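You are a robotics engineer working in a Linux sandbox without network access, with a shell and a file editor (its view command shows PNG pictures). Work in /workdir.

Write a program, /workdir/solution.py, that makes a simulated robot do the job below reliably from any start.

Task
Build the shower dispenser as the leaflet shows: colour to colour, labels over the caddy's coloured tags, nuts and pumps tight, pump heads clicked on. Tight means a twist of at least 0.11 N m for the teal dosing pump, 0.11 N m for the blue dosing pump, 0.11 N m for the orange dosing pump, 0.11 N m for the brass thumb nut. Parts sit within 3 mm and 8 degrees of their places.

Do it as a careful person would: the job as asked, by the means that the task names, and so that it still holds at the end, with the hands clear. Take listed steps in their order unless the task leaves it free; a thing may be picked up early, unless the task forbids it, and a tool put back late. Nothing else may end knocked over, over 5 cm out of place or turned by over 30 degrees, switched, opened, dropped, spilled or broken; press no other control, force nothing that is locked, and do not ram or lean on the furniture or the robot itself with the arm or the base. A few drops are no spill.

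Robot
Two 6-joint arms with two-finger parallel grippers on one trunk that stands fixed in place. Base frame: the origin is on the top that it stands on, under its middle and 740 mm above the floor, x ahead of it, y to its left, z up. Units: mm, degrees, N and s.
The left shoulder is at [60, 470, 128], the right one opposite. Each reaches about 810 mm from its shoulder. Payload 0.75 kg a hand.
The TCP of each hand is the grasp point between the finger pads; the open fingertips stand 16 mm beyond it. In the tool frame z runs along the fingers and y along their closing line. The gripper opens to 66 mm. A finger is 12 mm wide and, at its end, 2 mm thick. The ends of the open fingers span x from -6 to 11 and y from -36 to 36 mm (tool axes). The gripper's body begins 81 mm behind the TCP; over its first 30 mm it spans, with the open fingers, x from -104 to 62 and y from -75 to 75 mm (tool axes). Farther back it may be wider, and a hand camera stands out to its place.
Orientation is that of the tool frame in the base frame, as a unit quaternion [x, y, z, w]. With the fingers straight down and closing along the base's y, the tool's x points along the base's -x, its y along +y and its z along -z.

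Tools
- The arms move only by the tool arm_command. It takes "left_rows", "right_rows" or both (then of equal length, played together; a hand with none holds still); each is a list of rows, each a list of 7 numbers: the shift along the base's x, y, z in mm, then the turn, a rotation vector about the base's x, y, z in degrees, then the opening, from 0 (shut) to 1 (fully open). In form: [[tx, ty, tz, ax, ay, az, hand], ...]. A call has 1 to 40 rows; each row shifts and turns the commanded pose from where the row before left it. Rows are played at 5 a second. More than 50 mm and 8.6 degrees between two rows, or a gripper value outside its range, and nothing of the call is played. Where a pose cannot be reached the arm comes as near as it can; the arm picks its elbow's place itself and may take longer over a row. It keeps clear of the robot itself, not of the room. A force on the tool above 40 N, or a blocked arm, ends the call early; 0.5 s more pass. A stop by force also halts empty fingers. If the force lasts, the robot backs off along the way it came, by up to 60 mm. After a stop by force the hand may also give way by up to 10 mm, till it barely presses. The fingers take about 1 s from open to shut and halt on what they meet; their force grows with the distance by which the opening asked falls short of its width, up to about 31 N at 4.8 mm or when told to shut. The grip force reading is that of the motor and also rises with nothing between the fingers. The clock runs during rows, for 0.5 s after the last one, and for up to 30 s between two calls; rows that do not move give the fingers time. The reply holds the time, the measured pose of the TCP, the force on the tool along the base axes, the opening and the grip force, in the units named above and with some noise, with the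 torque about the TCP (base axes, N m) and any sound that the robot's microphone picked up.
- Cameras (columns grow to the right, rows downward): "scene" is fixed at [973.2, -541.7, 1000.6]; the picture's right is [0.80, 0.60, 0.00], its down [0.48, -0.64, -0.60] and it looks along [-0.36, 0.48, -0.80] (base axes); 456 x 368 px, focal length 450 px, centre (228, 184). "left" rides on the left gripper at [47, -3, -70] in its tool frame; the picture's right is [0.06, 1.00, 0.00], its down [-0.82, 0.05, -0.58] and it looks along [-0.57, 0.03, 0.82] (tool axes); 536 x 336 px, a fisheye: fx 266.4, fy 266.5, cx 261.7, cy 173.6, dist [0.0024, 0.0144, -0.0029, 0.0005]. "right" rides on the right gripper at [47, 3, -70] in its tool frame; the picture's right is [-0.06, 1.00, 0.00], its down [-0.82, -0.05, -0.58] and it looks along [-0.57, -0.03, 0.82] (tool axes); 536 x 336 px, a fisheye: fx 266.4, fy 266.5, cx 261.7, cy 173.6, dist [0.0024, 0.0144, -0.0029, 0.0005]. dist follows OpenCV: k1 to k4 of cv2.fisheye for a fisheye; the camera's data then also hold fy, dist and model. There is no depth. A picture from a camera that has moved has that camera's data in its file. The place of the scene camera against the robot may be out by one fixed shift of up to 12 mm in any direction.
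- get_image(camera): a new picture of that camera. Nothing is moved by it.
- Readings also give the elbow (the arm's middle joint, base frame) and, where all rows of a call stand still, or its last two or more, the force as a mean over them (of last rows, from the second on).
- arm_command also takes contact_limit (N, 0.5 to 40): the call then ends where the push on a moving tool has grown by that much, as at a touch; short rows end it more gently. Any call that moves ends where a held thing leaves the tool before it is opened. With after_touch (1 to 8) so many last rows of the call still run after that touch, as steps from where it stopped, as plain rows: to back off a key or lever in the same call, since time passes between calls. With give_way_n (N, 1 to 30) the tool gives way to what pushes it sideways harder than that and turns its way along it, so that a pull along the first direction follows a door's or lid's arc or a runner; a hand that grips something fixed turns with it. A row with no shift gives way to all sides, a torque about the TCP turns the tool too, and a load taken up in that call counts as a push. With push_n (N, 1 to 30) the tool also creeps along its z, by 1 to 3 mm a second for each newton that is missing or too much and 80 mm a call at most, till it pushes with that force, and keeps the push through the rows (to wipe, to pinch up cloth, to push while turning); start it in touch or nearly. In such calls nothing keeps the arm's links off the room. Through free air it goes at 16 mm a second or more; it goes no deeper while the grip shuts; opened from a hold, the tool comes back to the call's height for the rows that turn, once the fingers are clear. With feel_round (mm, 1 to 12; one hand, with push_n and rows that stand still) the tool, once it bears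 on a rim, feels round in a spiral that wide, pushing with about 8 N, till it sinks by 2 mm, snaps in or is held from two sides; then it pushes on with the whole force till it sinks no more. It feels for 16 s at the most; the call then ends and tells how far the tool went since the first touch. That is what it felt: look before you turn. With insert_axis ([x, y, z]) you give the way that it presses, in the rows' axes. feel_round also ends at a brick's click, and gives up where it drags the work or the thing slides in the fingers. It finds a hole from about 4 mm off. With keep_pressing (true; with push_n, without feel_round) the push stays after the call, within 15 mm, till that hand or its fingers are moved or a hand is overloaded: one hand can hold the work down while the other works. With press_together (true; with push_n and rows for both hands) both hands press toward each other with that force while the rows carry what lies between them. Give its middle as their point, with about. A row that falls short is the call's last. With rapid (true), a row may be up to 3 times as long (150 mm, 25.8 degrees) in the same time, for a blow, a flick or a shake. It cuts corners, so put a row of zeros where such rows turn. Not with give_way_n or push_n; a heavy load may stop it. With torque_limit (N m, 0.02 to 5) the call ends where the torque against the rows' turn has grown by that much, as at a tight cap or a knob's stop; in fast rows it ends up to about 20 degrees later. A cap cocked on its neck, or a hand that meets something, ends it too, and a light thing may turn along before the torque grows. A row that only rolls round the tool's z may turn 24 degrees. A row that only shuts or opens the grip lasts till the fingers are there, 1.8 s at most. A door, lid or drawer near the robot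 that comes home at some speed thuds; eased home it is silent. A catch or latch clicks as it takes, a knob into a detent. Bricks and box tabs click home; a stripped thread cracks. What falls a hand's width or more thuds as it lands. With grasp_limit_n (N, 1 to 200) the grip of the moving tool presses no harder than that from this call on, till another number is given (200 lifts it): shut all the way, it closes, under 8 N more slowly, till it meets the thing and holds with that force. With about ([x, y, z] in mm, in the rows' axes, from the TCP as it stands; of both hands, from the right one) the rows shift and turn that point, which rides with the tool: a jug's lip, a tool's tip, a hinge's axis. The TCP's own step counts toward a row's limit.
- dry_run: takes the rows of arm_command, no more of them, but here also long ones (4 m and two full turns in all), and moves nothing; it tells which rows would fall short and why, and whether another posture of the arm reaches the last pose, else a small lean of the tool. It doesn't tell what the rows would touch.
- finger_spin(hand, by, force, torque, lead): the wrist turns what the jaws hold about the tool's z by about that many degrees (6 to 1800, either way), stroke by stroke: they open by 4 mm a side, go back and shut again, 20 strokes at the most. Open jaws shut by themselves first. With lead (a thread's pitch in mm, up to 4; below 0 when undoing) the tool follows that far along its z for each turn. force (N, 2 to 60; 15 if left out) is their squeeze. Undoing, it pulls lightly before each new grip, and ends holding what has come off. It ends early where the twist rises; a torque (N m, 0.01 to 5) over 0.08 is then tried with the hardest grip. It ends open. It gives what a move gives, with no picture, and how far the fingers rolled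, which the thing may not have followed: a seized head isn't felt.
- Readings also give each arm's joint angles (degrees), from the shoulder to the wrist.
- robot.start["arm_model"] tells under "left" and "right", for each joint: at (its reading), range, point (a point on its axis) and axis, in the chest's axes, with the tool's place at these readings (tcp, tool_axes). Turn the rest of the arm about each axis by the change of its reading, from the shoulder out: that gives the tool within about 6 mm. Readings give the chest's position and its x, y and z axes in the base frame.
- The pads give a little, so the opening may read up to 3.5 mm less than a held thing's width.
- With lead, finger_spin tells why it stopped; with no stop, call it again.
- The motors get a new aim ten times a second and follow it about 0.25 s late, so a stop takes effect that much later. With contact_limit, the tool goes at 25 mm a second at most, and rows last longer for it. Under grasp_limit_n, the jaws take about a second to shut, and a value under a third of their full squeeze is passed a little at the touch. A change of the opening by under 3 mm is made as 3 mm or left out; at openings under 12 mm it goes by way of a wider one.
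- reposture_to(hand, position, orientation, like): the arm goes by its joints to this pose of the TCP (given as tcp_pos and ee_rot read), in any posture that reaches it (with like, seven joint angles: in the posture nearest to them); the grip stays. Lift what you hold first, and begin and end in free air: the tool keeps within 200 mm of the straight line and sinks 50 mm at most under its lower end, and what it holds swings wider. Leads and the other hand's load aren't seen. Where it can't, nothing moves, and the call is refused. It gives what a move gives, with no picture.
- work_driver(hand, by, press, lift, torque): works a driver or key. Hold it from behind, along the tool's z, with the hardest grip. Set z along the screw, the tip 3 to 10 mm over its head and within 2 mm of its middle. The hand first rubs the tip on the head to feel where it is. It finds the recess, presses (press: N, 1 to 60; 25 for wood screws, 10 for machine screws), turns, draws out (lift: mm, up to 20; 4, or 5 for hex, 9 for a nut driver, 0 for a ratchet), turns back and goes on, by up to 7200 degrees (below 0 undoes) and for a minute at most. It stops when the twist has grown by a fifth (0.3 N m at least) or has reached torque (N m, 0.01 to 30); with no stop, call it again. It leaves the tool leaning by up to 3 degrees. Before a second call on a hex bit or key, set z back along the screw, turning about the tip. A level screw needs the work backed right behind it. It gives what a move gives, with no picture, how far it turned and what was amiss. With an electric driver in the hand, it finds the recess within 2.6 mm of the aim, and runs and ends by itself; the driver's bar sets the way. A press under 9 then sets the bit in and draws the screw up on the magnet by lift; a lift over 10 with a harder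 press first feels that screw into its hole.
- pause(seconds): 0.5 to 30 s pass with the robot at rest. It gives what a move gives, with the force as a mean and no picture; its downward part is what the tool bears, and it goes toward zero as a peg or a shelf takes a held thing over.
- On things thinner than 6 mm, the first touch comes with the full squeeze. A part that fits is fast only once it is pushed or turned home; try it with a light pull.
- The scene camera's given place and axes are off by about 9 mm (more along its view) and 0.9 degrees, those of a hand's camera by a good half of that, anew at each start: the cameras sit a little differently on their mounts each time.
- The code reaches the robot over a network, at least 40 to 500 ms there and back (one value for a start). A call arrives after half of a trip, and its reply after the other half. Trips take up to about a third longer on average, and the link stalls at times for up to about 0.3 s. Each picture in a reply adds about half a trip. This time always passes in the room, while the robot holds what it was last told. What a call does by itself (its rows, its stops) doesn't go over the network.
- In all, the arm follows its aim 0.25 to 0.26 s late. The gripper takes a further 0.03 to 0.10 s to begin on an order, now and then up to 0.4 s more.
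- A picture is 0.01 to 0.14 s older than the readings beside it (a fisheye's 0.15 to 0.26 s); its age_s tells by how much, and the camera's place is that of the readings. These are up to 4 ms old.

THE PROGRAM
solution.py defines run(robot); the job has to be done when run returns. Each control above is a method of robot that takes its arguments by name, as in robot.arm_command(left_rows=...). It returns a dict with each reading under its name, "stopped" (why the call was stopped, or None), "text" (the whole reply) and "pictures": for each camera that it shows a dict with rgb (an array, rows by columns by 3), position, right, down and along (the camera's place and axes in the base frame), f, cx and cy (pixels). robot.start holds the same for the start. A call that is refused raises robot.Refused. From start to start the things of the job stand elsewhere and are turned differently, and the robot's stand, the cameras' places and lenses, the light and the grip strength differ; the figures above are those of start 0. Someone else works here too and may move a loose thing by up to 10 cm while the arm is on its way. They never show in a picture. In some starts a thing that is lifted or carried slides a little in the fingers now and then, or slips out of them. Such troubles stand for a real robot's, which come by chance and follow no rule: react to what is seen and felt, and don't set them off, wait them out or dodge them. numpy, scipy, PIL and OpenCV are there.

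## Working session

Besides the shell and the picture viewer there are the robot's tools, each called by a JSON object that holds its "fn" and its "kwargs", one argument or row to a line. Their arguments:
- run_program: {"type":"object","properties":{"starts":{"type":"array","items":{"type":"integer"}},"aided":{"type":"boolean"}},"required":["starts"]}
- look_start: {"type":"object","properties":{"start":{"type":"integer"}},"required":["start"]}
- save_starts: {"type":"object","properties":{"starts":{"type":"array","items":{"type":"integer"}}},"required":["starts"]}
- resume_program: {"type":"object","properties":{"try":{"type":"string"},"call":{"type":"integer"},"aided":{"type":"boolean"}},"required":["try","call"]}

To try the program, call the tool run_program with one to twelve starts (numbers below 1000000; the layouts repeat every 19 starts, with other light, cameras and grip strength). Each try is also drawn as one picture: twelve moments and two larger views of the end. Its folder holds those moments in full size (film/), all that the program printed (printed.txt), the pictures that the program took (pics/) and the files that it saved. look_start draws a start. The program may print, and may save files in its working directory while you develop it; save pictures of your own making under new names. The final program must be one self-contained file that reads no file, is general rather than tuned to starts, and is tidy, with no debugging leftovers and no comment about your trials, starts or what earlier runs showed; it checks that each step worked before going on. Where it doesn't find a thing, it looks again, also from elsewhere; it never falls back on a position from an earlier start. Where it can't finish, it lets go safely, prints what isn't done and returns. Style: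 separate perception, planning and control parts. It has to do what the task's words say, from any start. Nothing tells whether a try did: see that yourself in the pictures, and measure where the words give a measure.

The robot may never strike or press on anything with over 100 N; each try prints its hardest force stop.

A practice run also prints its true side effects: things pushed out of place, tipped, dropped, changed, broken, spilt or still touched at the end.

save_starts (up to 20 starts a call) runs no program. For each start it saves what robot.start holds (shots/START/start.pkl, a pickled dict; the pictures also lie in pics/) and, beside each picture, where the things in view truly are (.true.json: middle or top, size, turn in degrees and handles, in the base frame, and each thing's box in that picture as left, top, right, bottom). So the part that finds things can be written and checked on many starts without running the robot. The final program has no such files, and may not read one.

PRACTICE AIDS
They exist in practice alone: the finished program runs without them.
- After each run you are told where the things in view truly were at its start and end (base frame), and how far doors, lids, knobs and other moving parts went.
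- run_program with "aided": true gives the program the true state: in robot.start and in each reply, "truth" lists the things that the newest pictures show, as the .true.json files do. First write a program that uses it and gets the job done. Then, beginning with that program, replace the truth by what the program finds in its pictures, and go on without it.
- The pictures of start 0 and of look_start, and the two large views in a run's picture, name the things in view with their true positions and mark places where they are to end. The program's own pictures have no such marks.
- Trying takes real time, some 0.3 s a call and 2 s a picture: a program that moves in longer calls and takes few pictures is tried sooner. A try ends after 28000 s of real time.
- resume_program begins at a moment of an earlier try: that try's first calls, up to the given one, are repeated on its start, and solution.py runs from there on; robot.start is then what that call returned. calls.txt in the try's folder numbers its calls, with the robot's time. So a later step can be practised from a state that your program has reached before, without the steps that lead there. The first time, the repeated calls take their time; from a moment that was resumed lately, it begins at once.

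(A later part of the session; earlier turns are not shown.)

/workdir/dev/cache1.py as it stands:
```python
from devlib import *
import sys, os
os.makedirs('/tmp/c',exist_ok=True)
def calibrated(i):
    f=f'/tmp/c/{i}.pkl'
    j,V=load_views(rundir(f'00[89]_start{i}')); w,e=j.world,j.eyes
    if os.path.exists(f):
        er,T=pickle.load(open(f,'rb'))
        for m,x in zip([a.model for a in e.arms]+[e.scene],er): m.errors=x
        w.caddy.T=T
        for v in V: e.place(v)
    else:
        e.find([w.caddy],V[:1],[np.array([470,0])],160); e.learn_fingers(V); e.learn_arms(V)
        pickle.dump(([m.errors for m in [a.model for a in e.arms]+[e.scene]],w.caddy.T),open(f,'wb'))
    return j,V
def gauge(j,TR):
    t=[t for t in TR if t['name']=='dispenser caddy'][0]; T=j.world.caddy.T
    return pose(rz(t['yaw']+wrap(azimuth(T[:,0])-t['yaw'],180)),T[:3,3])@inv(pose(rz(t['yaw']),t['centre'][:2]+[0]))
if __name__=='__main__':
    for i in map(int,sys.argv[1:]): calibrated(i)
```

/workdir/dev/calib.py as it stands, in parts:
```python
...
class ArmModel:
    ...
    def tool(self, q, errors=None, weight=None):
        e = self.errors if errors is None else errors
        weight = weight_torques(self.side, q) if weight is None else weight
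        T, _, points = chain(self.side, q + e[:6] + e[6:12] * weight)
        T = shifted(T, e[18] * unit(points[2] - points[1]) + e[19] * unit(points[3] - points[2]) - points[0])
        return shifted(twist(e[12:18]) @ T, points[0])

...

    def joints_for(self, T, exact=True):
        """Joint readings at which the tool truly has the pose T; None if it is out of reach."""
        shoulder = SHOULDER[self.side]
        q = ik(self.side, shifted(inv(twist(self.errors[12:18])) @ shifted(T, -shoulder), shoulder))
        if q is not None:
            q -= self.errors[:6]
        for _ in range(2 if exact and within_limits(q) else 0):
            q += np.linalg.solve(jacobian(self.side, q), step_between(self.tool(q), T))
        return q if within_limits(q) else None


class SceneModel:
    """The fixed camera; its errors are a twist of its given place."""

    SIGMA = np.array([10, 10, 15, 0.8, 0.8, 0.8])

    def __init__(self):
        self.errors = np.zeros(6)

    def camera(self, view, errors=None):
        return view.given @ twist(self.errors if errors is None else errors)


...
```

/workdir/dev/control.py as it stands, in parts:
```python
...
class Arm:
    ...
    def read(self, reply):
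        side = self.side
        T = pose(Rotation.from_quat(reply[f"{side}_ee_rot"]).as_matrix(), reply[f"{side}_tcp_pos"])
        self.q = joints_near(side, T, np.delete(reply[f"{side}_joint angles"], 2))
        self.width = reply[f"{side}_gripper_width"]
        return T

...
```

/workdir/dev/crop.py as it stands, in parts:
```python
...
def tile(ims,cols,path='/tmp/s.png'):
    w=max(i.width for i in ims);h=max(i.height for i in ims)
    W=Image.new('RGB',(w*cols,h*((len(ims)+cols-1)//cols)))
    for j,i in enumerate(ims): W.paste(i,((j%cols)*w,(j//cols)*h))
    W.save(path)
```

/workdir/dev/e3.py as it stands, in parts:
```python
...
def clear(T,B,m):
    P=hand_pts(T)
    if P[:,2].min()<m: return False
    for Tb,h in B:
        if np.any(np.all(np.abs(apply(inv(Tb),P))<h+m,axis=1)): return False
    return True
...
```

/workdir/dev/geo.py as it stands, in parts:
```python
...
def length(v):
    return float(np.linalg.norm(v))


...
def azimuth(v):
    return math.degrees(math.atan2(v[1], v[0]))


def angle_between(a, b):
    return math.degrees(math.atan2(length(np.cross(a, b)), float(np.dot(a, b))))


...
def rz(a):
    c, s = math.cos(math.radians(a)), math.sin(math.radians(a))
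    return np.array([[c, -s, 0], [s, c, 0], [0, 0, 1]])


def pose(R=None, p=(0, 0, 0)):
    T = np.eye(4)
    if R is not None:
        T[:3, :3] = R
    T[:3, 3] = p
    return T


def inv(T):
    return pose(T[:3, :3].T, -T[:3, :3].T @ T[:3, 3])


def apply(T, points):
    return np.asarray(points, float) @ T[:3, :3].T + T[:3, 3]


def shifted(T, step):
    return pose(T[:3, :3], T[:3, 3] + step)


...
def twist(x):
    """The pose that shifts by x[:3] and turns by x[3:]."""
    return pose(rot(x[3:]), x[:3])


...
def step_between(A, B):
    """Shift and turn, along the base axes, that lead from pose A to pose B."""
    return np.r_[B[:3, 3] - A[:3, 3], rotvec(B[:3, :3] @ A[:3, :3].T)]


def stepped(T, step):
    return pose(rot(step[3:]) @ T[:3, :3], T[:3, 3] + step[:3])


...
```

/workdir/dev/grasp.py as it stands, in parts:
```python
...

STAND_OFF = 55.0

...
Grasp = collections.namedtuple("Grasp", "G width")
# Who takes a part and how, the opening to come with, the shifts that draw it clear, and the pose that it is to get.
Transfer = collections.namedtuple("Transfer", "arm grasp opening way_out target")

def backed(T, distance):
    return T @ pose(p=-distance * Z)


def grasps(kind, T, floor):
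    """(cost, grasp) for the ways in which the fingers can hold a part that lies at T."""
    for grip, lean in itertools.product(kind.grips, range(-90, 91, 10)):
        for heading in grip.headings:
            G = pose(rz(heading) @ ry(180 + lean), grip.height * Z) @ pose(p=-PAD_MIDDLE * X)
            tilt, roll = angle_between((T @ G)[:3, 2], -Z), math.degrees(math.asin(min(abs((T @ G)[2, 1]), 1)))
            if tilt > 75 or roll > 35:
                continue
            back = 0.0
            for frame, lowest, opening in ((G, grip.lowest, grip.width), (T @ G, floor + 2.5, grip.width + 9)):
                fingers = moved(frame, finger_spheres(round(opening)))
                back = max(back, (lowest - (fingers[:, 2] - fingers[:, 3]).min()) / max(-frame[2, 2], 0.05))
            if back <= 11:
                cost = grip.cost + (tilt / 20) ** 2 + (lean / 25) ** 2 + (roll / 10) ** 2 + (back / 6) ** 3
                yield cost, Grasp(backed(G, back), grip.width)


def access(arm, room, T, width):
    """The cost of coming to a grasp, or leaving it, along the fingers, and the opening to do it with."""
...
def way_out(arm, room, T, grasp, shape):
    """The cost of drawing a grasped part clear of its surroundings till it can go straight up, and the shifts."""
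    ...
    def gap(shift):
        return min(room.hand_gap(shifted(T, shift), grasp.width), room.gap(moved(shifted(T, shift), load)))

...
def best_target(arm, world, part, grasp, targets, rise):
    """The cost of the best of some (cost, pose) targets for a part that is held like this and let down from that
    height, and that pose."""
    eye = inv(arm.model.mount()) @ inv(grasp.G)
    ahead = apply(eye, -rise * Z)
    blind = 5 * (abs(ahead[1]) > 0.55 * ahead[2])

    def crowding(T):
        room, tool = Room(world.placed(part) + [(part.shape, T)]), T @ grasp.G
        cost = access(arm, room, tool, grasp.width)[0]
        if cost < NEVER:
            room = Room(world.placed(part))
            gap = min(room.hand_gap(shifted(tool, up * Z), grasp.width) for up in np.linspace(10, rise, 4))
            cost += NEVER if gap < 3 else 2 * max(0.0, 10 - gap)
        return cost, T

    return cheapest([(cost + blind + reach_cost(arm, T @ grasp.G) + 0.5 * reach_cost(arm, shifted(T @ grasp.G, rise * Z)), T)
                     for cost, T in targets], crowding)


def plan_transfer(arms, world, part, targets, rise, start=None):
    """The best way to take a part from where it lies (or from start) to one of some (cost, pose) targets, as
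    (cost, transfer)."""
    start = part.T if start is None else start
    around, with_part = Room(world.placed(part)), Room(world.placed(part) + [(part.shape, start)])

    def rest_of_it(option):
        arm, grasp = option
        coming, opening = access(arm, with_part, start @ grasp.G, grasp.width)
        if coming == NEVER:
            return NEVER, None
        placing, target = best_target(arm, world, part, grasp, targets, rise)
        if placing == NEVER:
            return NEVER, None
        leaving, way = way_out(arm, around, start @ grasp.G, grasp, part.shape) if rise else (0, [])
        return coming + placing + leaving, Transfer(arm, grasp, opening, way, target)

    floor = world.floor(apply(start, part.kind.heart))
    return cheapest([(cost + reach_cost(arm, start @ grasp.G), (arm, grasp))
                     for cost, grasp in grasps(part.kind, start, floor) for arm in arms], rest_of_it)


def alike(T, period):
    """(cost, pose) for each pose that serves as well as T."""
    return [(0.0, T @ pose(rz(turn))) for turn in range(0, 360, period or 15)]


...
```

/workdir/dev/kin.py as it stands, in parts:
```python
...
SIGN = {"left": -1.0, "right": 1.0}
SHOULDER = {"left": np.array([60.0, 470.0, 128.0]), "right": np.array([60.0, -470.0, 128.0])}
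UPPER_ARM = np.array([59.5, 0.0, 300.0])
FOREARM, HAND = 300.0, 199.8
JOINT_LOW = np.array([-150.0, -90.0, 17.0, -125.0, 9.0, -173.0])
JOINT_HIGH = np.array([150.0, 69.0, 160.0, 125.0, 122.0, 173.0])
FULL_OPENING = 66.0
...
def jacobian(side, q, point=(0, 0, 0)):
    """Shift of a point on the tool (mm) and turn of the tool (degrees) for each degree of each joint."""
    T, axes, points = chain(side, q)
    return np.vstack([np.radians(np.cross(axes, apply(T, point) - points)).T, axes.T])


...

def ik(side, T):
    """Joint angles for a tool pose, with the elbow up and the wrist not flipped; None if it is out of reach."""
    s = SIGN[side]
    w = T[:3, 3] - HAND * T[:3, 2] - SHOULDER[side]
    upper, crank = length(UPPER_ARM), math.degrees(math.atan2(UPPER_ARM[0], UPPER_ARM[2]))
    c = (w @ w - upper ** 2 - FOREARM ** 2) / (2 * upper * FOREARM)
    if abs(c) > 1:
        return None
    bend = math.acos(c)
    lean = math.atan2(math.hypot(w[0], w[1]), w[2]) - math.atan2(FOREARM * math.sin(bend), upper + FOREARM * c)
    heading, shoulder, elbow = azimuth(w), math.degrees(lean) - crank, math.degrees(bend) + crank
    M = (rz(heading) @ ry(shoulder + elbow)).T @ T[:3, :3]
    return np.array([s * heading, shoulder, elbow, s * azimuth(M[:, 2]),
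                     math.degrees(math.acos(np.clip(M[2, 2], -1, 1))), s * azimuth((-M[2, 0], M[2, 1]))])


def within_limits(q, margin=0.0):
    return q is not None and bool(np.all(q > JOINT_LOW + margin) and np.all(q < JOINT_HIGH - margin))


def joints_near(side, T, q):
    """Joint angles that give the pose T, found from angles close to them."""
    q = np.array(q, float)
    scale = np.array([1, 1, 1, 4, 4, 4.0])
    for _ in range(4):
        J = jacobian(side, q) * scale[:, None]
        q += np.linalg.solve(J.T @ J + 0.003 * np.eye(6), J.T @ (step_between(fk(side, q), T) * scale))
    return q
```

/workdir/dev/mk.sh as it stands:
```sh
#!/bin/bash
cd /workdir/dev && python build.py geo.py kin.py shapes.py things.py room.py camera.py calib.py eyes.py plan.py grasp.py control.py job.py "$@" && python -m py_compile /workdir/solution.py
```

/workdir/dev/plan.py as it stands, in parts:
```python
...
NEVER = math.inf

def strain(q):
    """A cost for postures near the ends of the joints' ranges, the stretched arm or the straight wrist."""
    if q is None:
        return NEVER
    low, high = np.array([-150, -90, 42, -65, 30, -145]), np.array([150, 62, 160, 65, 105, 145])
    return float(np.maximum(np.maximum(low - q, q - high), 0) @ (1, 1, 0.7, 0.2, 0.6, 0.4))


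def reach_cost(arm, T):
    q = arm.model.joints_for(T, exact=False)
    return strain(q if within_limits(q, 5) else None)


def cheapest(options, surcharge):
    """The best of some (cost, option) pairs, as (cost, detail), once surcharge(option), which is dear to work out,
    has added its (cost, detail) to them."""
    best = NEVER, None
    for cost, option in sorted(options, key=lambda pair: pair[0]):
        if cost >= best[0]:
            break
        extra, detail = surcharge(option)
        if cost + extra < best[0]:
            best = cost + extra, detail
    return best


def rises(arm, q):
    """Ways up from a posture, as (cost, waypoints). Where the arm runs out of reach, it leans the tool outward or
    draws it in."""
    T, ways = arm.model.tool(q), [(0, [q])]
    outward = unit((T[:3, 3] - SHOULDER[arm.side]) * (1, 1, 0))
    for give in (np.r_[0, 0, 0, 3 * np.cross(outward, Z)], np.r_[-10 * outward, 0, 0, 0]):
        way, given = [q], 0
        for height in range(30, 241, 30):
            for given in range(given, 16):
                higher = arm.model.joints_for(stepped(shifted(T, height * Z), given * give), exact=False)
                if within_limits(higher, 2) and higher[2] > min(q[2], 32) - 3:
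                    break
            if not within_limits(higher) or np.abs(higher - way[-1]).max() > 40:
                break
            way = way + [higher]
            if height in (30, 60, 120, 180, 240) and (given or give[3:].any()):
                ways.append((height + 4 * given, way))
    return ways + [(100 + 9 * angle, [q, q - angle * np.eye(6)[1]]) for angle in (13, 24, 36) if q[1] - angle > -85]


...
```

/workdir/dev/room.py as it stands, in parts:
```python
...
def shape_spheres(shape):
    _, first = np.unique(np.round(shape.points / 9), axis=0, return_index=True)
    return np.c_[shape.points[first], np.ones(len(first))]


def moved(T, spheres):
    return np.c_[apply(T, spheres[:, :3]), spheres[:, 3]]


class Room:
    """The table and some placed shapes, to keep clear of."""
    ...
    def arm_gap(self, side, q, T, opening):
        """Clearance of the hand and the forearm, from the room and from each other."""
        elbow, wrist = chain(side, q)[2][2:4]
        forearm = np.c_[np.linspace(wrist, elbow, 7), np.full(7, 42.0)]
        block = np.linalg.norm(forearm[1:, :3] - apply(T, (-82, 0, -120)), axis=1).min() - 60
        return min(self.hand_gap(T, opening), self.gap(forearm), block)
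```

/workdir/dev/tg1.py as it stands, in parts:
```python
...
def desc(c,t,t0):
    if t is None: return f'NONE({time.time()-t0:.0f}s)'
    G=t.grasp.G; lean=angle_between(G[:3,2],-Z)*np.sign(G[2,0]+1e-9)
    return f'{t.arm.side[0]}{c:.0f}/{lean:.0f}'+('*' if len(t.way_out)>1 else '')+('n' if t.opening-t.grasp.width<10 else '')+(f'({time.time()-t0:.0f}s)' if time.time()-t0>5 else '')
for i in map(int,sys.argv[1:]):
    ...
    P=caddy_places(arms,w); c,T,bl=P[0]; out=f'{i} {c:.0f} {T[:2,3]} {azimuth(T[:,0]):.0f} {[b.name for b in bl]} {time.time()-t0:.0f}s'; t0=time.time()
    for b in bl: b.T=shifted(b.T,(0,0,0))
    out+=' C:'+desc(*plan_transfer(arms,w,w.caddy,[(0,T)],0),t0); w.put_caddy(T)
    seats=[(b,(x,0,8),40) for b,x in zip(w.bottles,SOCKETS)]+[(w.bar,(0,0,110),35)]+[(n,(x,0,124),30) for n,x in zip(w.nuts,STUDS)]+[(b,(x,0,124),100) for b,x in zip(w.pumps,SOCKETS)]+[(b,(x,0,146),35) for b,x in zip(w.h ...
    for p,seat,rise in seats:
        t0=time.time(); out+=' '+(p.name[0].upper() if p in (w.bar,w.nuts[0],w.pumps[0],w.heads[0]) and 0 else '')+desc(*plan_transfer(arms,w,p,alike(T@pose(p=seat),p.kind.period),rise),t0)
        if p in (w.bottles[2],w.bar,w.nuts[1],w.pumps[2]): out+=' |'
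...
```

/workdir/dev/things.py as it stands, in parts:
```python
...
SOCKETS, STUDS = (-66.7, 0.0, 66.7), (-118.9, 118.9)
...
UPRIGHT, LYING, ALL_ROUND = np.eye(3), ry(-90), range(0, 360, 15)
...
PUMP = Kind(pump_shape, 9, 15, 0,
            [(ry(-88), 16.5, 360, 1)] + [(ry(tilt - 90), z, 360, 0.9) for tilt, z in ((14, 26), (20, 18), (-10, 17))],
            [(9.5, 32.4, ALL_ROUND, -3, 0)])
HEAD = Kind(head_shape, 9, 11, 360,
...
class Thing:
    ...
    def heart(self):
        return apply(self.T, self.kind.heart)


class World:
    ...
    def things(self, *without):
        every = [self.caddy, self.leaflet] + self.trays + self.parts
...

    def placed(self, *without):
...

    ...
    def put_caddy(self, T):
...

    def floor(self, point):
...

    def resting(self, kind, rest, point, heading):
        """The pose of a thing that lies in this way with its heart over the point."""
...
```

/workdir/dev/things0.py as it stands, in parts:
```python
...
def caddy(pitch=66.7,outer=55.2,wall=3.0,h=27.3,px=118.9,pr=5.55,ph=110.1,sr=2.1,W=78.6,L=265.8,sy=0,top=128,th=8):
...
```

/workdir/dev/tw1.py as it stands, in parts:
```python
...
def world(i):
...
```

```bash
cd /workdir/dev; export OMP_NUM_THREADS=1; cat > tg2.py <<'E'
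from tw1 import *
j,V=world(3); w=j.world; arms=list(j.arms.values()); arm=arms[0]
if w.caddy.T[1,0]<0: w.caddy.T=w.caddy.T@pose(rz(180))
T=pose(rz(90),(362,40,0))
for p,seat in [(b,(x,0,8)) for b,x in zip(w.bottles,SOCKETS)]+[(w.bar,(0,0,110))]+[(n,(x,0,116)) for n,x in zip(w.nuts,STUDS)]: p.seat=np.array(seat)
w.put_caddy(T)
for part,seat,rise in ((w.heads[0],(-66.7,0,146),35),(w.pumps[1],(0,0,124),100)):
  print(part.name,part.heart(),part.T[:3,2],azimuth(part.T[:,0])); S=T@pose(p=seat); wp=Room(w.placed(part)+[(part.shape,part.T)]); n=0
  for c,g in sorted(grasps(part.kind,part.T,w.floor(part.heart())),key=lambda x:x[0]):
    G=g.G; lean=angle_between(G[:3,2],-Z)*np.sign(G[2,0]+1e-9); r=reach_cost(arm,part.T@G); a=access(arm,wp,part.T@G,g.width)[0] if r<NEVER else None
    rr=min((reach_cost(arm,A@G)+reach_cost(arm,shifted(A@G,rise*Z))) for _,A in alike(S,part.kind.period)); bt=best_target(arm,w,part,g,alike(S,part.kind.period),rise)[0]
    if (rr<NEVER and n<14): n+=1; print(f'  c{c:.0f} lean{lean:.0f} az{azimuth(G[:,1]):.0f} pick {r:.0f} {a} place {rr:.0f} {bt:.0f}',ik('left',part.T@G).round())
E
python tg2.py
```

```text
teal pump head [506.63 248.66  12.86] [-0.  0.  1.] 88.81791720560939
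  c5 lean20 az165 pick 6 inf place 4 3 [  28.   24.  100.   -7.   37. -163.]
  c5 lean20 az150 pick inf None place 0 0 [ 25.  24. 100.   3.  36. 172.]
  c6 lean-20 az-15 pick 0 inf place 5 4 [28. 24. 99. -6. 37. 16.]
  c6 lean-20 az-30 pick 0 inf place 0 0 [26. 24. 99.  3. 37. -8.]
  c7 lean30 az180 pick 0 inf place 1 1 [  33.   23.  106.  -32.   29. -123.]
  c7 lean30 az165 pick 6 inf place 0 0 [  29.   21.  109.  -17.   22. -153.]
  c7 lean30 az150 pick inf None place 0 0 [ 25.  21. 109.   9.  20. 166.]
  c9 lean-30 az-0 pick 0 inf place 3 2 [ 33.  23. 105. -32.  30.  56.]
  c9 lean-30 az-15 pick 4 inf place 0 0 [ 29.  21. 108. -17.  23.  27.]
  c9 lean-30 az-30 pick 5 inf place 0 0 [ 25.  21. 108.   9.  21. -13.]
  c10 lean40 az-165 pick 0 inf place 15 inf [ 39.  25. 107. -59.  37. -82.]
  c10 lean40 az180 pick 4 inf place 0 0 [ 35.  22. 113. -65.  23. -90.]
  c10 lean40 az165 pick inf None place 0 0 [  30.   20.  116.  -62.   10. -107.]
  c10 lean40 az150 pick inf None place 0 0 [ 25.  20. 117.  49.   6. 126.]
blue pump [311.29 395.48  13.12] [-1.   -0.05  0.03] 9.946941949615663
  c9 lean-50 az-90 pick inf None place 0 16 [ 34. -12. 162. -97.  22. -52.]
  c9 lean-60 az-90 pick inf None place 0 15 [  28.  -13.  156.  -51.   18. -102.]
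  c10 lean-40 az-90 pick inf None place 0 17 [  41.   -6.  167. -120.   37.  -21.]
  c10 lean-70 az-90 pick 3 6.0 place 1 inf [  23.  -11.  150.  -19.   25. -138.]
  c10 lean60 az90 pick inf None place 0 5 [ 27. -13. 156. -49.  19.  74.]
  c11 lean70 az90 pick 2 6.0 place 1 inf [ 23. -11. 149. -18.  26.  41.]
  c11 lean50 az90 pick inf None place 0 6 [ 34. -13. 162. -93.  22. 124.]
  c11 lean-30 az-90 pick inf None place 0 16 [  48.    7.  170. -127.   57.   -3.]
  c12 lean40 az90 pick inf None place 0 7 [  41.   -7.  167. -118.   36.  155.]
  c13 lean30 az90 pick inf None place 0 7 [  49.    5.  170. -126.   55.  175.]
  c13 lean-20 az-90 pick inf None place 0 16 [  55.   24.  170. -126.   77.   13.]
  c14 lean20 az90 pick inf None place 0 8 [  55.   22.  170. -125.   75. -169.]
```

```bash
cd /workdir/dev; export OMP_NUM_THREADS=1; python - <<'E'
s=open('plan.py').read()
i=s.index("def cheapest"); k=s.index("def rises")
s=s[:i]+'''def ranked(options, surcharge, count=1000):
    """The best few of some (cost, option) pairs, as (cost, detail), once surcharge(option), which is dear to work
    out, has added its (cost, detail) to them."""
    best = []
    for cost, option in sorted(options, key=lambda pair: pair[0]):
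        if cost >= (best[-1][0] if len(best) == count else NEVER):
            break
        extra, detail = surcharge(option)
        if cost + extra < NEVER:
            best = sorted(best + [(cost + extra, detail)], key=lambda pair: pair[0])[:count]
    return best


def cheapest(options, surcharge):
    return (ranked(options, surcharge, 1) or [(NEVER, None)])[0]


'''+s[k:]
open('plan.py','w').write(s)
s=open('grasp.py').read()
s=s.replace('''# Who takes a part and how, the opening to come with, the shifts that draw it clear, and the pose that it is to get.
Transfer = collections.namedtuple("Transfer", "arm grasp opening way_out target")''','''# Who takes a part and how, the opening to come with, and the shifts that draw it clear.
Hold = collections.namedtuple("Hold", "arm grasp opening way_out")''')
s=s.replace("STAND_OFF = 55.0","STAND_OFF, SET_DOWN_RISE = 55.0, 25.0")
i=s.index("def plan_transfer"); k=s.index("def alike")
s=s[:i]+'''def holds(arms, world, part):
    """(cost, hold) for each way to take a part from where it lies, the best first."""
    around, with_part = Room(world.placed(part)), Room(world.placed())

    def taking(option):
        arm, grasp = option
        coming, opening = access(arm, with_part, part.T @ grasp.G, grasp.width)
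        lifted = coming < NEVER and part is not world.caddy
        leaving, way = way_out(arm, around, part.T @ grasp.G, grasp, part.shape) if lifted else (0, [])
        return coming + leaving, Hold(arm, grasp, opening, way)

    return ranked([(cost + reach_cost(arm, part.T @ grasp.G), (arm, grasp))
                   for cost, grasp in grasps(part.kind, part.T, world.floor(part.heart())) for arm in arms], taking)


def plan_transfer(world, part, choices, targets, rise):
    """The best of some holds for taking a part to one of the targets, as (cost, (hold, target))."""
    def placing(hold):
        cost, target = best_target(hold.arm, world, part, hold.grasp, targets, rise)
        return cost, (hold, target)

    return cheapest(choices, placing)


def free_places(world, part, keep_out):
    """Poses in which a part can rest on the bare table, well clear of everything."""
    room, spheres = Room(world.placed(part) + keep_out, -NEVER), shape_spheres(part.shape)
    poses = (world.resting(part.kind, part.kind.rests[0], (x, y), heading) for x in range(300, 601, 50)
             for y in range(-540, 541, 45) if room.gap(np.array([(x, y, 10, 25.0)])) > 20 for heading in range(0, 360, 30))
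    return [T for T in poses if room.gap(moved(T, spheres)) > 20 and apply(T, spheres[:, :3])[:, 0].max() < 650]


def plan_staging(arms, world, part, choices, targets, rise, keep_out):
    """The best way to set a part down on the table, so that it can be taken on from there to one of the targets
    with another grasp, as (cost, (hold, resting pose))."""
    places, firsts = free_places(world, part, keep_out), choices[:4] + choices[4:40:6]
    seconds = ranked([(cost, (arm, grasp)) for T in places[:1] for cost, grasp in grasps(part.kind, T, 0) for arm in arms],
                     lambda option: (best_target(option[0], world, part, option[1], targets, rise)[0], option), 8)

    def both_ways(T):
        room = Room(world.placed(part) + keep_out + [(part.shape, T)])
        onward = cheapest([(cost + reach_cost(arm, T @ grasp.G), (arm, room, T @ grasp.G, grasp.width))
                           for cost, (arm, grasp) in seconds], lambda option: access(*option))[0]
        cost, plan = plan_transfer(world, part, firsts, [(0, T)], SET_DOWN_RISE) if onward < NEVER else (NEVER, None)
        return cost + onward - least(T), plan

    def least(T):
        return (min((cost + reach_cost(hold.arm, T @ hold.grasp.G) for cost, hold in firsts), default=NEVER)
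                + min((cost + reach_cost(arm, T @ grasp.G) for cost, (arm, grasp) in seconds), default=NEVER))

    return cheapest([(least(T) + length(T[:2, 3] - part.T[:2, 3]) / 60, T) for T in places], both_ways)


'''+s[k:]
open('grasp.py','w').write(s)
s=open('tg1.py').read()
s=s.replace("""    if t is None: return f'NONE({time.time()-t0:.0f}s)'
""","""    if t is None: return f'NONE'
    t=t[0]
""").replace("plan_transfer(arms,w,w.caddy,[(0,T)],0)","plan_transfer(w,w.caddy,holds(arms,w,w.caddy),[(0,T)],0)")
s=s.replace("""t0=time.time(); out+=' '+(p.name[0].upper() if p in (w.bar,w.nuts[0],w.pumps[0],w.heads[0]) and 0 else '')+desc(*plan_transfer(arms,w,p,alike(T@pose(p=seat),p.kind.period),rise),t0)""","""t0=time.time(); H=holds(arms,w,p); A=alike(T@pose(p=seat),p.kind.period); c,t=plan_transfer(w,p,H,A,rise); out+=' '+desc(c,t,t0)
        if c>30:
            c,t=plan_staging(arms,w,p,H,A,rise,[]); out+='>'+desc(c,t,t0)+(str(t[1][:2,3].round().astype(int).tolist()).replace(' ','') if t else f'[{len(H)}]')""")
open('tg1.py','w').write(s)
E
(python tg1.py 0 1 2 3 4 5 6 7 8 > /tmp/a.txt 2>&1 & python tg1.py 9 10 11 12 13 14 15 16 17 18 >/tmp/b.txt 2>&1; wait); cat /tmp/a.txt /tmp/b.txt | sed 's/C:.*| r[^|]*|//'
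```

```text
0 -4 [370.  40.] 82 [] 2s  l9/30 l3/0 | l20/60 NONE>NONE[0] NONE>NONE[0] | NONE>l10/0[500,180] l6/20 l3/0
1 -0 [386.  40.] 74 [] 3s  l9/30 l3/0 | l32/-60>l35/-60[300,504] l21/40 NONE>NONE[0] | NONE>l12/0[300,270] l3/10 NONE>l9/20[500,495]
2 8 [378. -32.] 98 [] 2s  NONE>NONE[120] l3/0 | NONE>NONE[0] NONE>NONE[0] NONE>NONE[0] | NONE>NONE[28] NONE>NONE[28] NONE>l10/20[450,495]
3 -5 [362.  40.] 90 [] 2s  l9/30 l3/0 | l31/-60>l28/70[354,532] NONE>l42/-70*n[296,442] l45/-70*>l38/70*[300,351] | NONE>l21/-20[500,0] l3/10 l3/0
4 -5 [338.  40.] 90 [] 3s  l21/-20* l3/0 | l20/60 l23/50n NONE>NONE[0] | NONE>l23/20[450,0] NONE>NONE[0] l3/0
5 -3 [370.  32.] 90 [] 2s  l10/30 l3/0 | l15/60 NONE>NONE[0] NONE>NONE[0] | NONE>l22/20[500,0] l8/30 l11/40
6 6 [362. -48.] 106 [] 3s  NONE>NONE[84] l3/0 | NONE>NONE[0] NONE>l26/-70[496,503] l52/-70>l34/-70[496,82] | NONE>NONE[26] NONE>l25/40[500,-45] l9/-10n
7 9 [386. -32.] 98 [] 2s  NONE>NONE[84] l3/0 | l43/-50n>NONE[9] NONE>NONE[0] l29/60 | NONE>NONE[22] l14/20 NONE>l7/0[550,495]
8 -4 [370.  40.] 82 [] 3s  l8/30 l3/0 | NONE>NONE[0] l16/60 l23/50n | NONE>l11/0[500,135] l18/40 l3/0
9 -1 [362.  40.] 90 [] 2s  NONE>NONE[3] l3/0 | l29/-60 NONE>l32/-70[604,548] NONE>NONE[0] | NONE>l9/0[500,180] l3/10 NONE>l21/40n[500,540]
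10 2 [346. -16.] 90 [] 3s  l12/40 l3/0 | l26/60* l31/60>l38/-60[496,127] NONE>NONE[0] | NONE>NONE[27] NONE>l10/0[500,495] l12/30
11 -1 [370.  32.] 82 [] 2s  l10/30 l3/0 | NONE>NONE[0] NONE>NONE[0] l20/60 | NONE>l31/-30[500,0] l19/30n l9/0n
12 3 [346. -16.] 90 [] 2s  l11/40 l13/0* | l16/60 l19/20 l40/-60*>l39/70*[304,368] | NONE>NONE[24] l5/20 l3/0
13 -3 [370.  32.] 90 [] 2s  l10/30 l3/0 | l15/60 NONE>NONE[0] l28/-60 | NONE>NONE[21] l3/10 l3/0
14 17 [338. -40.] 90 ['orange pump'] 2s  l20/40 l3/0 | NONE>NONE[0] NONE>NONE[0] NONE>NONE[0] | NONE>l27/-30[450,-45] NONE>l29/-20[450,0] l11/0
15 -3 [354.  32.] 98 [] 2s  l12/40 l3/0 | l15/60 l27/50* NONE>NONE[0] | NONE>l25/-30[500,0] l14/30 l3/0
16 5 [362. -24.] 90 [] 2s  l20/40 l3/0 | NONE>NONE[0] NONE>l32/70[496,127] l26/40n | NONE>NONE[29] NONE>l21/-30[500,0] NONE>l12/30[450,495]
17 -4 [370.  40.] 90 [] 3s  l9/30 l3/0 | NONE>l49/70[304,323] l19/60 NONE>NONE[0] | NONE>l20/-20[500,0] l3/10 l11/0
18 7 [346. -48.] 90 [] 2s  l44/40n>l38/30n[450,-45] l4/10 | l34/-50*>l40/60*[300,351] l30/-50 NONE>NONE[0] | NONE>NONE[18] NONE>NONE[0] NONE>l7/0[550,495]
```

```bash
cd /workdir/dev; export OMP_NUM_THREADS=1; cat > tg3.py <<'E'
from tw1 import *
def top(w,box=(200,0,760,600),sc=.42,mark=()):
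    im=Image.new('RGB',(int((box[3]-box[1])*sc),int((box[2]-box[0])*sc)),'white'); d=ImageDraw.Draw(im)
    f=lambda P:[((box[3]-p[1])*sc,(box[2]-p[0])*sc) for p in P]
    for t in w.things():
        for o in t.shape.outlines:
            P=apply(t.T,o); H=cv2.convexHull(P[:,:2].astype(np.float32))[:,0]
            d.polygon(f(H),outline='red' if t in mark else 'green' if t.kind is PUMP else 'black' if P[:,2].max()>30 else 'gray')
    return im
if __name__=='__main__':
  ims=[]
  for i in range(19):
    j,V=world(i); w=j.world; arm=j.arms['left']; bad=[]
    for p in w.pumps:
        n=collections.Counter(); wp=Room(w.placed()); ar=Room(w.placed(p))
        for c,g in grasps(p.kind,p.T,w.floor(p.heart())):
            T=p.T@g.G
            n['ik' if reach_cost(arm,T)==NEVER else 'back' if reach_cost(arm,backed(T,55))==NEVER else 'hit' if access(arm,wp,T,g.width)[0]==NEVER else 'out' if way_out(arm,ar,T,g,p.shape)[0]==NEVER else 'ok']+=1
        if n['ok']==0: bad.append(p); print(i,p.paint,p.heart().round(),dict(n))
    im=top(w,mark=bad); ImageDraw.Draw(im).text((2,2),str(i),fill='blue'); ims.append(im)
  tile(ims,5)
E
python tg3.py
```

```text
1 blue [336. 398.  15.] {'hit': 24}
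2 teal [663. 365.  16.] {'ik': 24}
2 orange [399. 314.  22.] {'hit': 18, 'back': 7, 'ik': 7}
4 orange [576. 175.  16.] {'ik': 24}
5 blue [403. 424.  21.] {'hit': 18, 'back': 7, 'ik': 5}
5 orange [583. 186.  26.] {'ik': 50, 'hit': 10}
7 blue [435. 193.  18.] {'hit': 7, 'back': 5, 'ik': 20}
8 teal [675.  47.  15.] {'ik': 24}
9 orange [709. 385.  14.] {'ik': 12}
10 orange [322. 203.  15.] {'hit': 24}
11 teal [424. 283.  21.] {'hit': 28}
11 blue [690. 125.  14.] {'ik': 14}
13 blue [689. 188.  16.] {'ik': 26}
14 blue [372. 231.  27.] {'hit': 39, 'back': 13, 'ik': 16}
15 orange [711. 308.  15.] {'ik': 14}
16 teal [583. 476.  14.] {'hit': 10, 'ik': 2}
17 orange [635. 236.  19.] {'ik': 22}
18 blue [654. 258.  19.] {'ik': 19, 'hit': 5}
18 orange [474. 138.  15.] {'hit': 1, 'back': 3, 'ik': 16}
```

View /tmp/s.png

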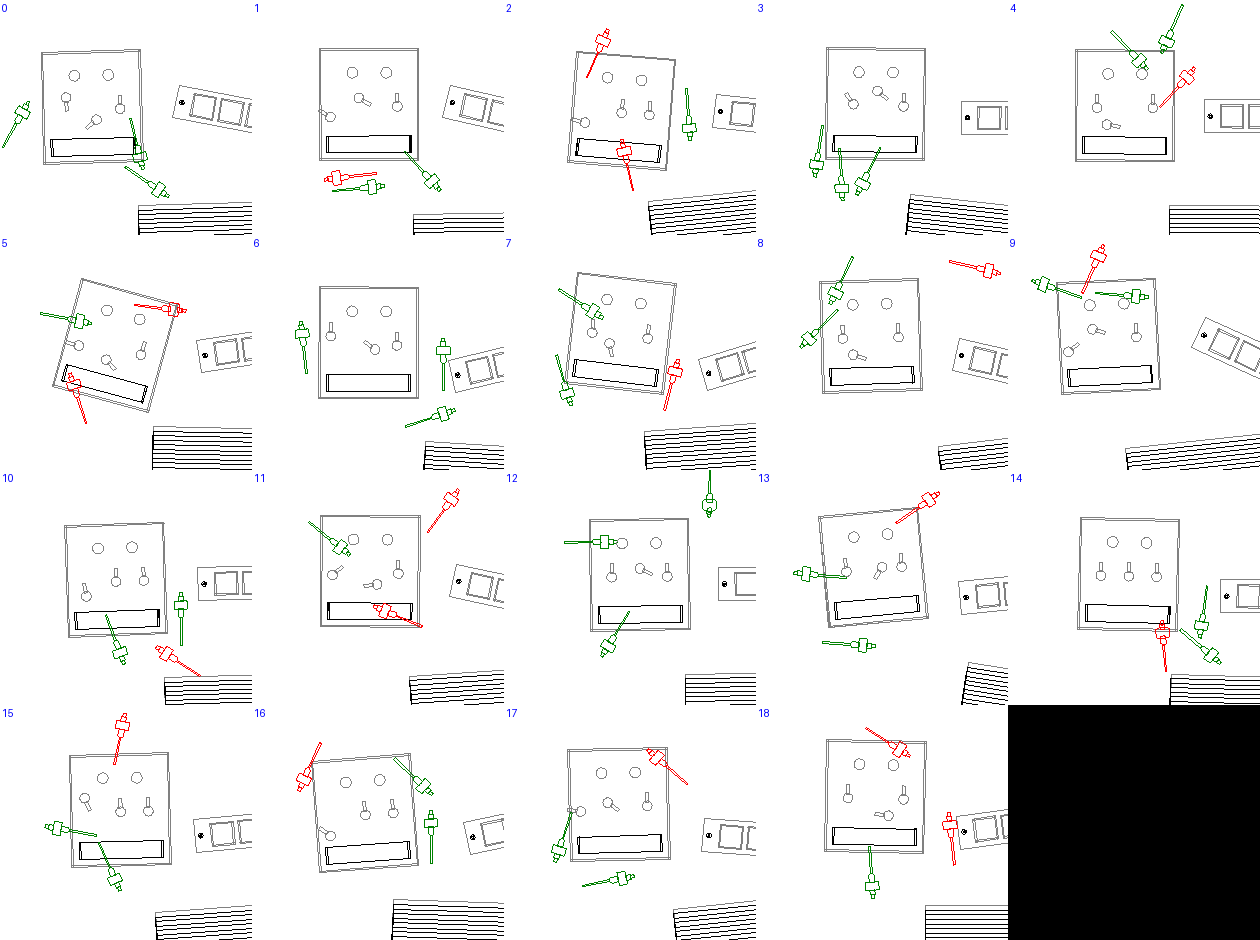

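```bash
cd /workdir/dev; export OMP_NUM_THREADS=1; python - <<'E'
s=open('kin.py').read()
i=s.index("def ik("); k=s.index("def joints_near")
s=s[:i]+'''def ik(side, T):
    """Joint angles for a tool pose, or a stack of them, with the elbow up and the wrist not flipped; not-a-number
    where it is out of reach."""
    s = SIGN[side]
    x, y, z = np.moveaxis(T[..., :3, 3] - HAND * T[..., :3, 2] - SHOULDER[side], -1, 0)
    upper, crank = length(UPPER_ARM), math.atan2(UPPER_ARM[0], UPPER_ARM[2])
    c = (x * x + y * y + z * z - upper ** 2 - FOREARM ** 2) / (2 * upper * FOREARM)
    bend = np.arccos(np.where(np.abs(c) > 1, np.nan, c))
    lean = np.arctan2(np.hypot(x, y), z) - np.arctan2(FOREARM * np.sin(bend), upper + FOREARM * c)
    heading, pitch = np.arctan2(y, x)[..., None], (lean + bend)[..., None]
    outward = np.cos(heading) * T[..., 0, :3] + np.sin(heading) * T[..., 1, :3]
    across = np.cos(heading) * T[..., 1, 2:3] - np.sin(heading) * T[..., 0, 2:3]
    under = np.cos(pitch) * outward - np.sin(pitch) * T[..., 2, :3]
    along = np.sin(pitch) * outward + np.cos(pitch) * T[..., 2, :3]
    return np.degrees(np.stack([s * heading[..., 0], lean - crank, bend + crank, s * np.arctan2(across[..., 0], under[..., 2]),
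                                np.arccos(along[..., 2].clip(-1, 1)), s * np.arctan2(along[..., 1], -along[..., 0])], -1))


def within_limits(q, margin=0.0):
    return np.all((q > JOINT_LOW + margin) & (q < JOINT_HIGH - margin), axis=-1)


'''+s[k:]
open('kin.py','w').write(s)
s=open('calib.py').read()
i=s.index("    def joints_for"); k=s.index("class SceneModel")
s=s[:i]+'''    def rough_joints(self, T):
        """Joint readings for a tool pose, or a stack of them, leaving out the smaller errors."""
        shoulder = pose(p=SHOULDER[self.side])
        return ik(self.side, shoulder @ inv(shoulder @ twist(self.errors[12:18])) @ T) - self.errors[:6]

    def joints_for(self, T):
        """Joint readings at which the tool truly has the pose T; None if it is out of reach."""
        q = self.rough_joints(T)
        for _ in range(2 if within_limits(q) else 0):
            q += np.linalg.solve(jacobian(self.side, q), step_between(self.tool(q), T))
        return q if within_limits(q) else None


'''+s[k:]
open('calib.py','w').write(s)
s=open('plan.py').read()
i=s.index("def strain"); k=s.index("def ranked")
s=s[:i]+'''def reach_cost(arm, T):
    """For a tool pose, or a stack of them: a cost for coming near the ends of the joints' ranges, the stretched arm
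    or the straight wrist."""
    q = arm.model.rough_joints(T)
    low, high = np.array([-150, -90, 42, -65, 30, -145]), np.array([150, 62, 155, 65, 105, 145])
    strain = np.maximum(np.maximum(low - q, q - high), 0) @ (1, 1, 0.7, 0.2, 0.6, 0.4)
    return np.where(within_limits(q, 5), strain, NEVER)[()]


'''+s[k:]
s=s.replace("arm.model.joints_for(stepped(shifted(T, height * Z), given * give), exact=False)","arm.model.rough_joints(stepped(shifted(T, height * Z), given * give))")
s=s.replace("""        q = arm.model.joints_for(T, exact=False)
        clear = within_limits(q, 5) and room.arm_gap(arm.side, q, T, FULL_OPENING) > 20
        return (0.3 * strain(q) if clear else NEVER), q

    return cheapest(options, crowding)""","""        q = arm.model.rough_joints(T)
        return (0 if room.arm_gap(arm.side, q, T, FULL_OPENING) > 20 else NEVER), q

    return cheapest([(cost + 0.3 * reach_cost(arm, T), T) for cost, T in options], crowding)""")
open('plan.py','w').write(s)
s=open('grasp.py').read()
s=s.replace("arm.model.joints_for(T, exact=False)","arm.model.rough_joints(T)")
s=s.replace("range(-90, 91, 10)","range(-150, 151, 10)")
s=s.replace("""            for frame, lowest, opening in ((G, grip.lowest, grip.width), (T @ G, floor + 2.5, grip.width + 9)):""","""            for frame, lowest, opening in ((G, grip.lowest if abs(lean) <= 90 else -NEVER, grip.width),
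                                           (T @ G, floor + 2.5, grip.width + 9)):""")
s=s.replace("(lean / 25) ** 2","min(abs(lean) / 25, 3) ** 2")
s=s.replace("""    return cheapest([(cost + blind + reach_cost(arm, T @ grasp.G) + 0.5 * reach_cost(arm, shifted(T @ grasp.G, rise * Z)), T)
                     for cost, T in targets], crowding)""","""    tools = np.array(targets) @ grasp.G
    return cheapest(zip(blind + reach_cost(arm, tools) + 0.5 * reach_cost(arm, pose(p=rise * Z) @ tools), targets), crowding)""")
s=s.replace("best of some (cost, pose) targets for","best of some target poses for")
s=s.replace('''    """(cost, pose) for each pose that serves as well as T."""
    return [(0.0, T @ pose(rz(turn))) for turn in range(0, 360, period or 15)]''','''    """The poses that serve as well as T."""
    return [T @ pose(rz(turn)) for turn in range(0, 360, period or 15)]''')
i=s.index("def plan_staging"); k=s.index("def alike")
s=s[:i]+'''def distinct(options, key):
    """Of some (cost, option) pairs, the cheapest for each value of key(option)."""
    return list({key(option): (cost, option) for cost, option in sorted(options, key=lambda pair: -pair[0])}.values())


def plan_staging(arms, world, part, choices, targets, rise, keep_out):
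    """The best way to set a part down on the table, so that it can be taken on from there to one of the targets
    with another grasp, as (cost, (hold, resting pose))."""
    places = np.array(free_places(world, part, keep_out))

    def attitude(option):
        return option[0].side, option[1].width, *np.round(5 * (places[0] @ option[1].G)[2, :3])

    def placing(option):
        return best_target(option[0], world, part, option[1], targets, rise)[0], option

    def least(options):
        return np.min([np.full(len(places), NEVER)] + [cost + reach_cost(o[0], places @ o[1].G) for cost, o in options], axis=0)

    def both_ways(k):
        room = Room(world.placed(part) + keep_out + [(part.shape, places[k])])
        onward = cheapest([(cost + reach_cost(arm, places[k] @ grasp.G), (arm, room, places[k] @ grasp.G, grasp.width))
                           for cost, (arm, grasp) in seconds], lambda option: access(*option))[0]
        cost, plan = plan_transfer(world, part, firsts, [places[k]], SET_DOWN_RISE) if onward < NEVER else (NEVER, None)
        return cost + onward - bound[k], plan

    options = [(cost, (arm, grasp)) for cost, grasp in grasps(part.kind, places[0], 0) for arm in arms]
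    firsts = distinct(choices, attitude)
    seconds = distinct(ranked(options if part.kind.period else distinct(options, attitude), placing), attitude)
    bound = least(firsts) + least(seconds)
    far = np.linalg.norm(places[:, :2, 3] - part.T[:2, 3], axis=1)
    return cheapest(sorted(zip(bound + far / 60, range(len(places))))[:80], both_ways)


'''+s[k:]
open('grasp.py','w').write(s)
s=open('things.py').read()
s=s.replace("[(9.5, 32.4, ALL_ROUND, -3, 0)])","""[(9.5, 32.4, ALL_ROUND, -3, 0), (-13.5, 12.8, ALL_ROUND, -99, 12), (32, 9, ALL_ROUND, -99, 25),
             (-40, 4.3, ALL_ROUND, -99, 25), (-72, 4.3, ALL_ROUND, -99, 32)])""")
open('things.py','w').write(s)
s=open('tg1.py').read()
s=s.replace("[(0,T)],0)","[T],0)").replace("""'n' if t.opening""","""f'w{t.grasp.width:.0f}' if t.grasp.width<20 else '')+('n' if t.opening""")
s=s.replace("""    for b in bl: b.T=shifted(b.T,(0,0,0))\n""","")
open('tg1.py','w').write(s)
E
(python tg1.py 0 1 2 3 4 5 6 7 8 > /tmp/a.txt 2>&1 & python tg1.py 9 10 11 12 13 14 15 16 17 18 >/tmp/b.txt 2>&1; wait); cat /tmp/a.txt /tmp/b.txt | sed 's/C:.*| r[^|]*|//; s/NONE>/>/g'
```

```text
0 -4 [370.  40.] 82 [] 3s  l9/30 l3/0 | l20/60 l63/70*w9>NONE[14] >l50/-110w13(6s)[300,414] | >l10/0[500,180] l6/20 l3/0
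1 -0 [386.  40.] 74 [] 4s  l9/30 l3/0 | l32/-60>l35/-60(6s)[300,504] l21/40 >l57/-110*n(6s)[304,323] | >l12/0[300,270] l3/10 >l9/20[500,495]
2 8 [378. -32.] 98 [] 3s  >l31/30[500,0] l3/0 | >l34/-110[600,504] >l26/100(7s)[496,127] >l82/-100*w4n(7s)[300,441] | >l20/30[500,0] >l13/0[500,495] >l10/20[450,495]
3 -5 [362.  40.] 90 [] 4s  l9/30 l3/0 | l31/-60>l28/70(6s)[354,532] l51/60*w9>l42/-70*n(6s)[296,442] l45/-70*>l38/70*(7s)[300,351] | >l9/0[500,135] l3/10 l3/0
4 -5 [338.  40.] 90 [] 4s  l21/-20* l3/0 | l20/60 l23/50n >l36/-110n(6s)[496,127] | >l9/0[500,135] >NONE[0] l3/0
5 -3 [370.  32.] 90 [] 3s  l10/30 l3/0 | l15/60 >l62/110*w4(7s)[304,458] l42/70w9>l63/80w4n(6s)[500,126] | >l12/0[500,135] l8/30 l11/40
6 6 [362. -48.] 106 [] 4s  >l23/10[450,45] l3/0 | >l51/120n(6s)[300,324] l57/-70w9>l26/-70(7s)[496,503] l52/-70>l32/100(7s)[509,135] | >l20/20[500,45] >l15/10[500,135] l9/-10n
7 9 [386. -32.] 98 [] 3s  >l32/30[500,0] l3/0 | l43/-50n>l48/70(8s)[350,486] l57/70w9n>l62/-100w4(8s)[304,413] l29/60 | >l46/20[500,0] l14/20 >l7/0[550,495]
8 -4 [370.  40.] 82 [] 4s  l8/30 l3/0 | >NONE[0] l16/60 l23/50n | >l11/0[500,135] l18/40 l3/0
9 -1 [362.  40.] 90 [] 4s  >l26/-10n[500,180] l3/0 | l29/-60 l48/70w9>l26/100(6s)[600,549] >l33/-120(5s)[550,549] | >l9/0[500,180] l3/10 >l21/40n[500,540]
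10 2 [346. -16.] 90 [] 4s  l12/40 l3/0 | l26/60* l31/60>l38/-60(9s)[496,127] l70/70w9>l57/60w4(8s)[496,127] | >l13/0[500,135] >l10/0[500,495] l12/30
11 -1 [370.  32.] 82 [] 3s  l10/30 l3/0 | >NONE[0] >l38/-130(5s)[600,504] l20/60 | >l11/0[500,135] l19/30n l9/0n
12 3 [346. -16.] 90 [] 4s  l11/40 l13/0* | l16/60 l19/20 l40/-60*>l39/70*(7s)[304,368] | >l15/0[300,270] l5/20 l3/0
13 -3 [370.  32.] 90 [] 3s  l10/30 l3/0 | l15/60 >l34/-130(5s)[600,504] l28/-60 | >l14/0[300,270] l3/10 l3/0
14 17 [338. -40.] 90 ['orange pump'] 4s  l20/40 l3/0 | >l36/110n(6s)[450,54] >l59/-80*w4(7s)[300,306] >l53/-110w13(7s)[304,368] | >l14/10[450,45] >l10/0[500,135] l11/0
15 -3 [354.  32.] 98 [] 3s  l12/40 l3/0 | l15/60 l27/50* >l33/-120(6s)[600,504] | >l12/0[500,135] l14/30 l3/0
16 5 [362. -24.] 90 [] 3s  l20/40 l3/0 | l43/70w9>l62/70w9(6s)[604,548] l53/70w9>l32/70(7s)[496,127] l26/40n | >l15/0[500,135] >l11/0[500,495] >l12/30[450,495]
17 -4 [370.  40.] 90 [] 4s  l9/30 l3/0 | l59/70w9>l35/100(7s)[304,323] l19/60 l63/-70w9>l37/-100(7s)[550,126] | >l10/0[500,135] l3/10 l11/0
18 7 [346. -48.] 90 [] 4s  l44/40n>l21/-20[500,45] l4/10 | l34/-50*>l40/60*(9s)[300,351] l30/-50 l49/80w9n>l30/100(8s)[300,306] | >l42/0[450,45] >NONE[0] >l7/0[550,495]
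```

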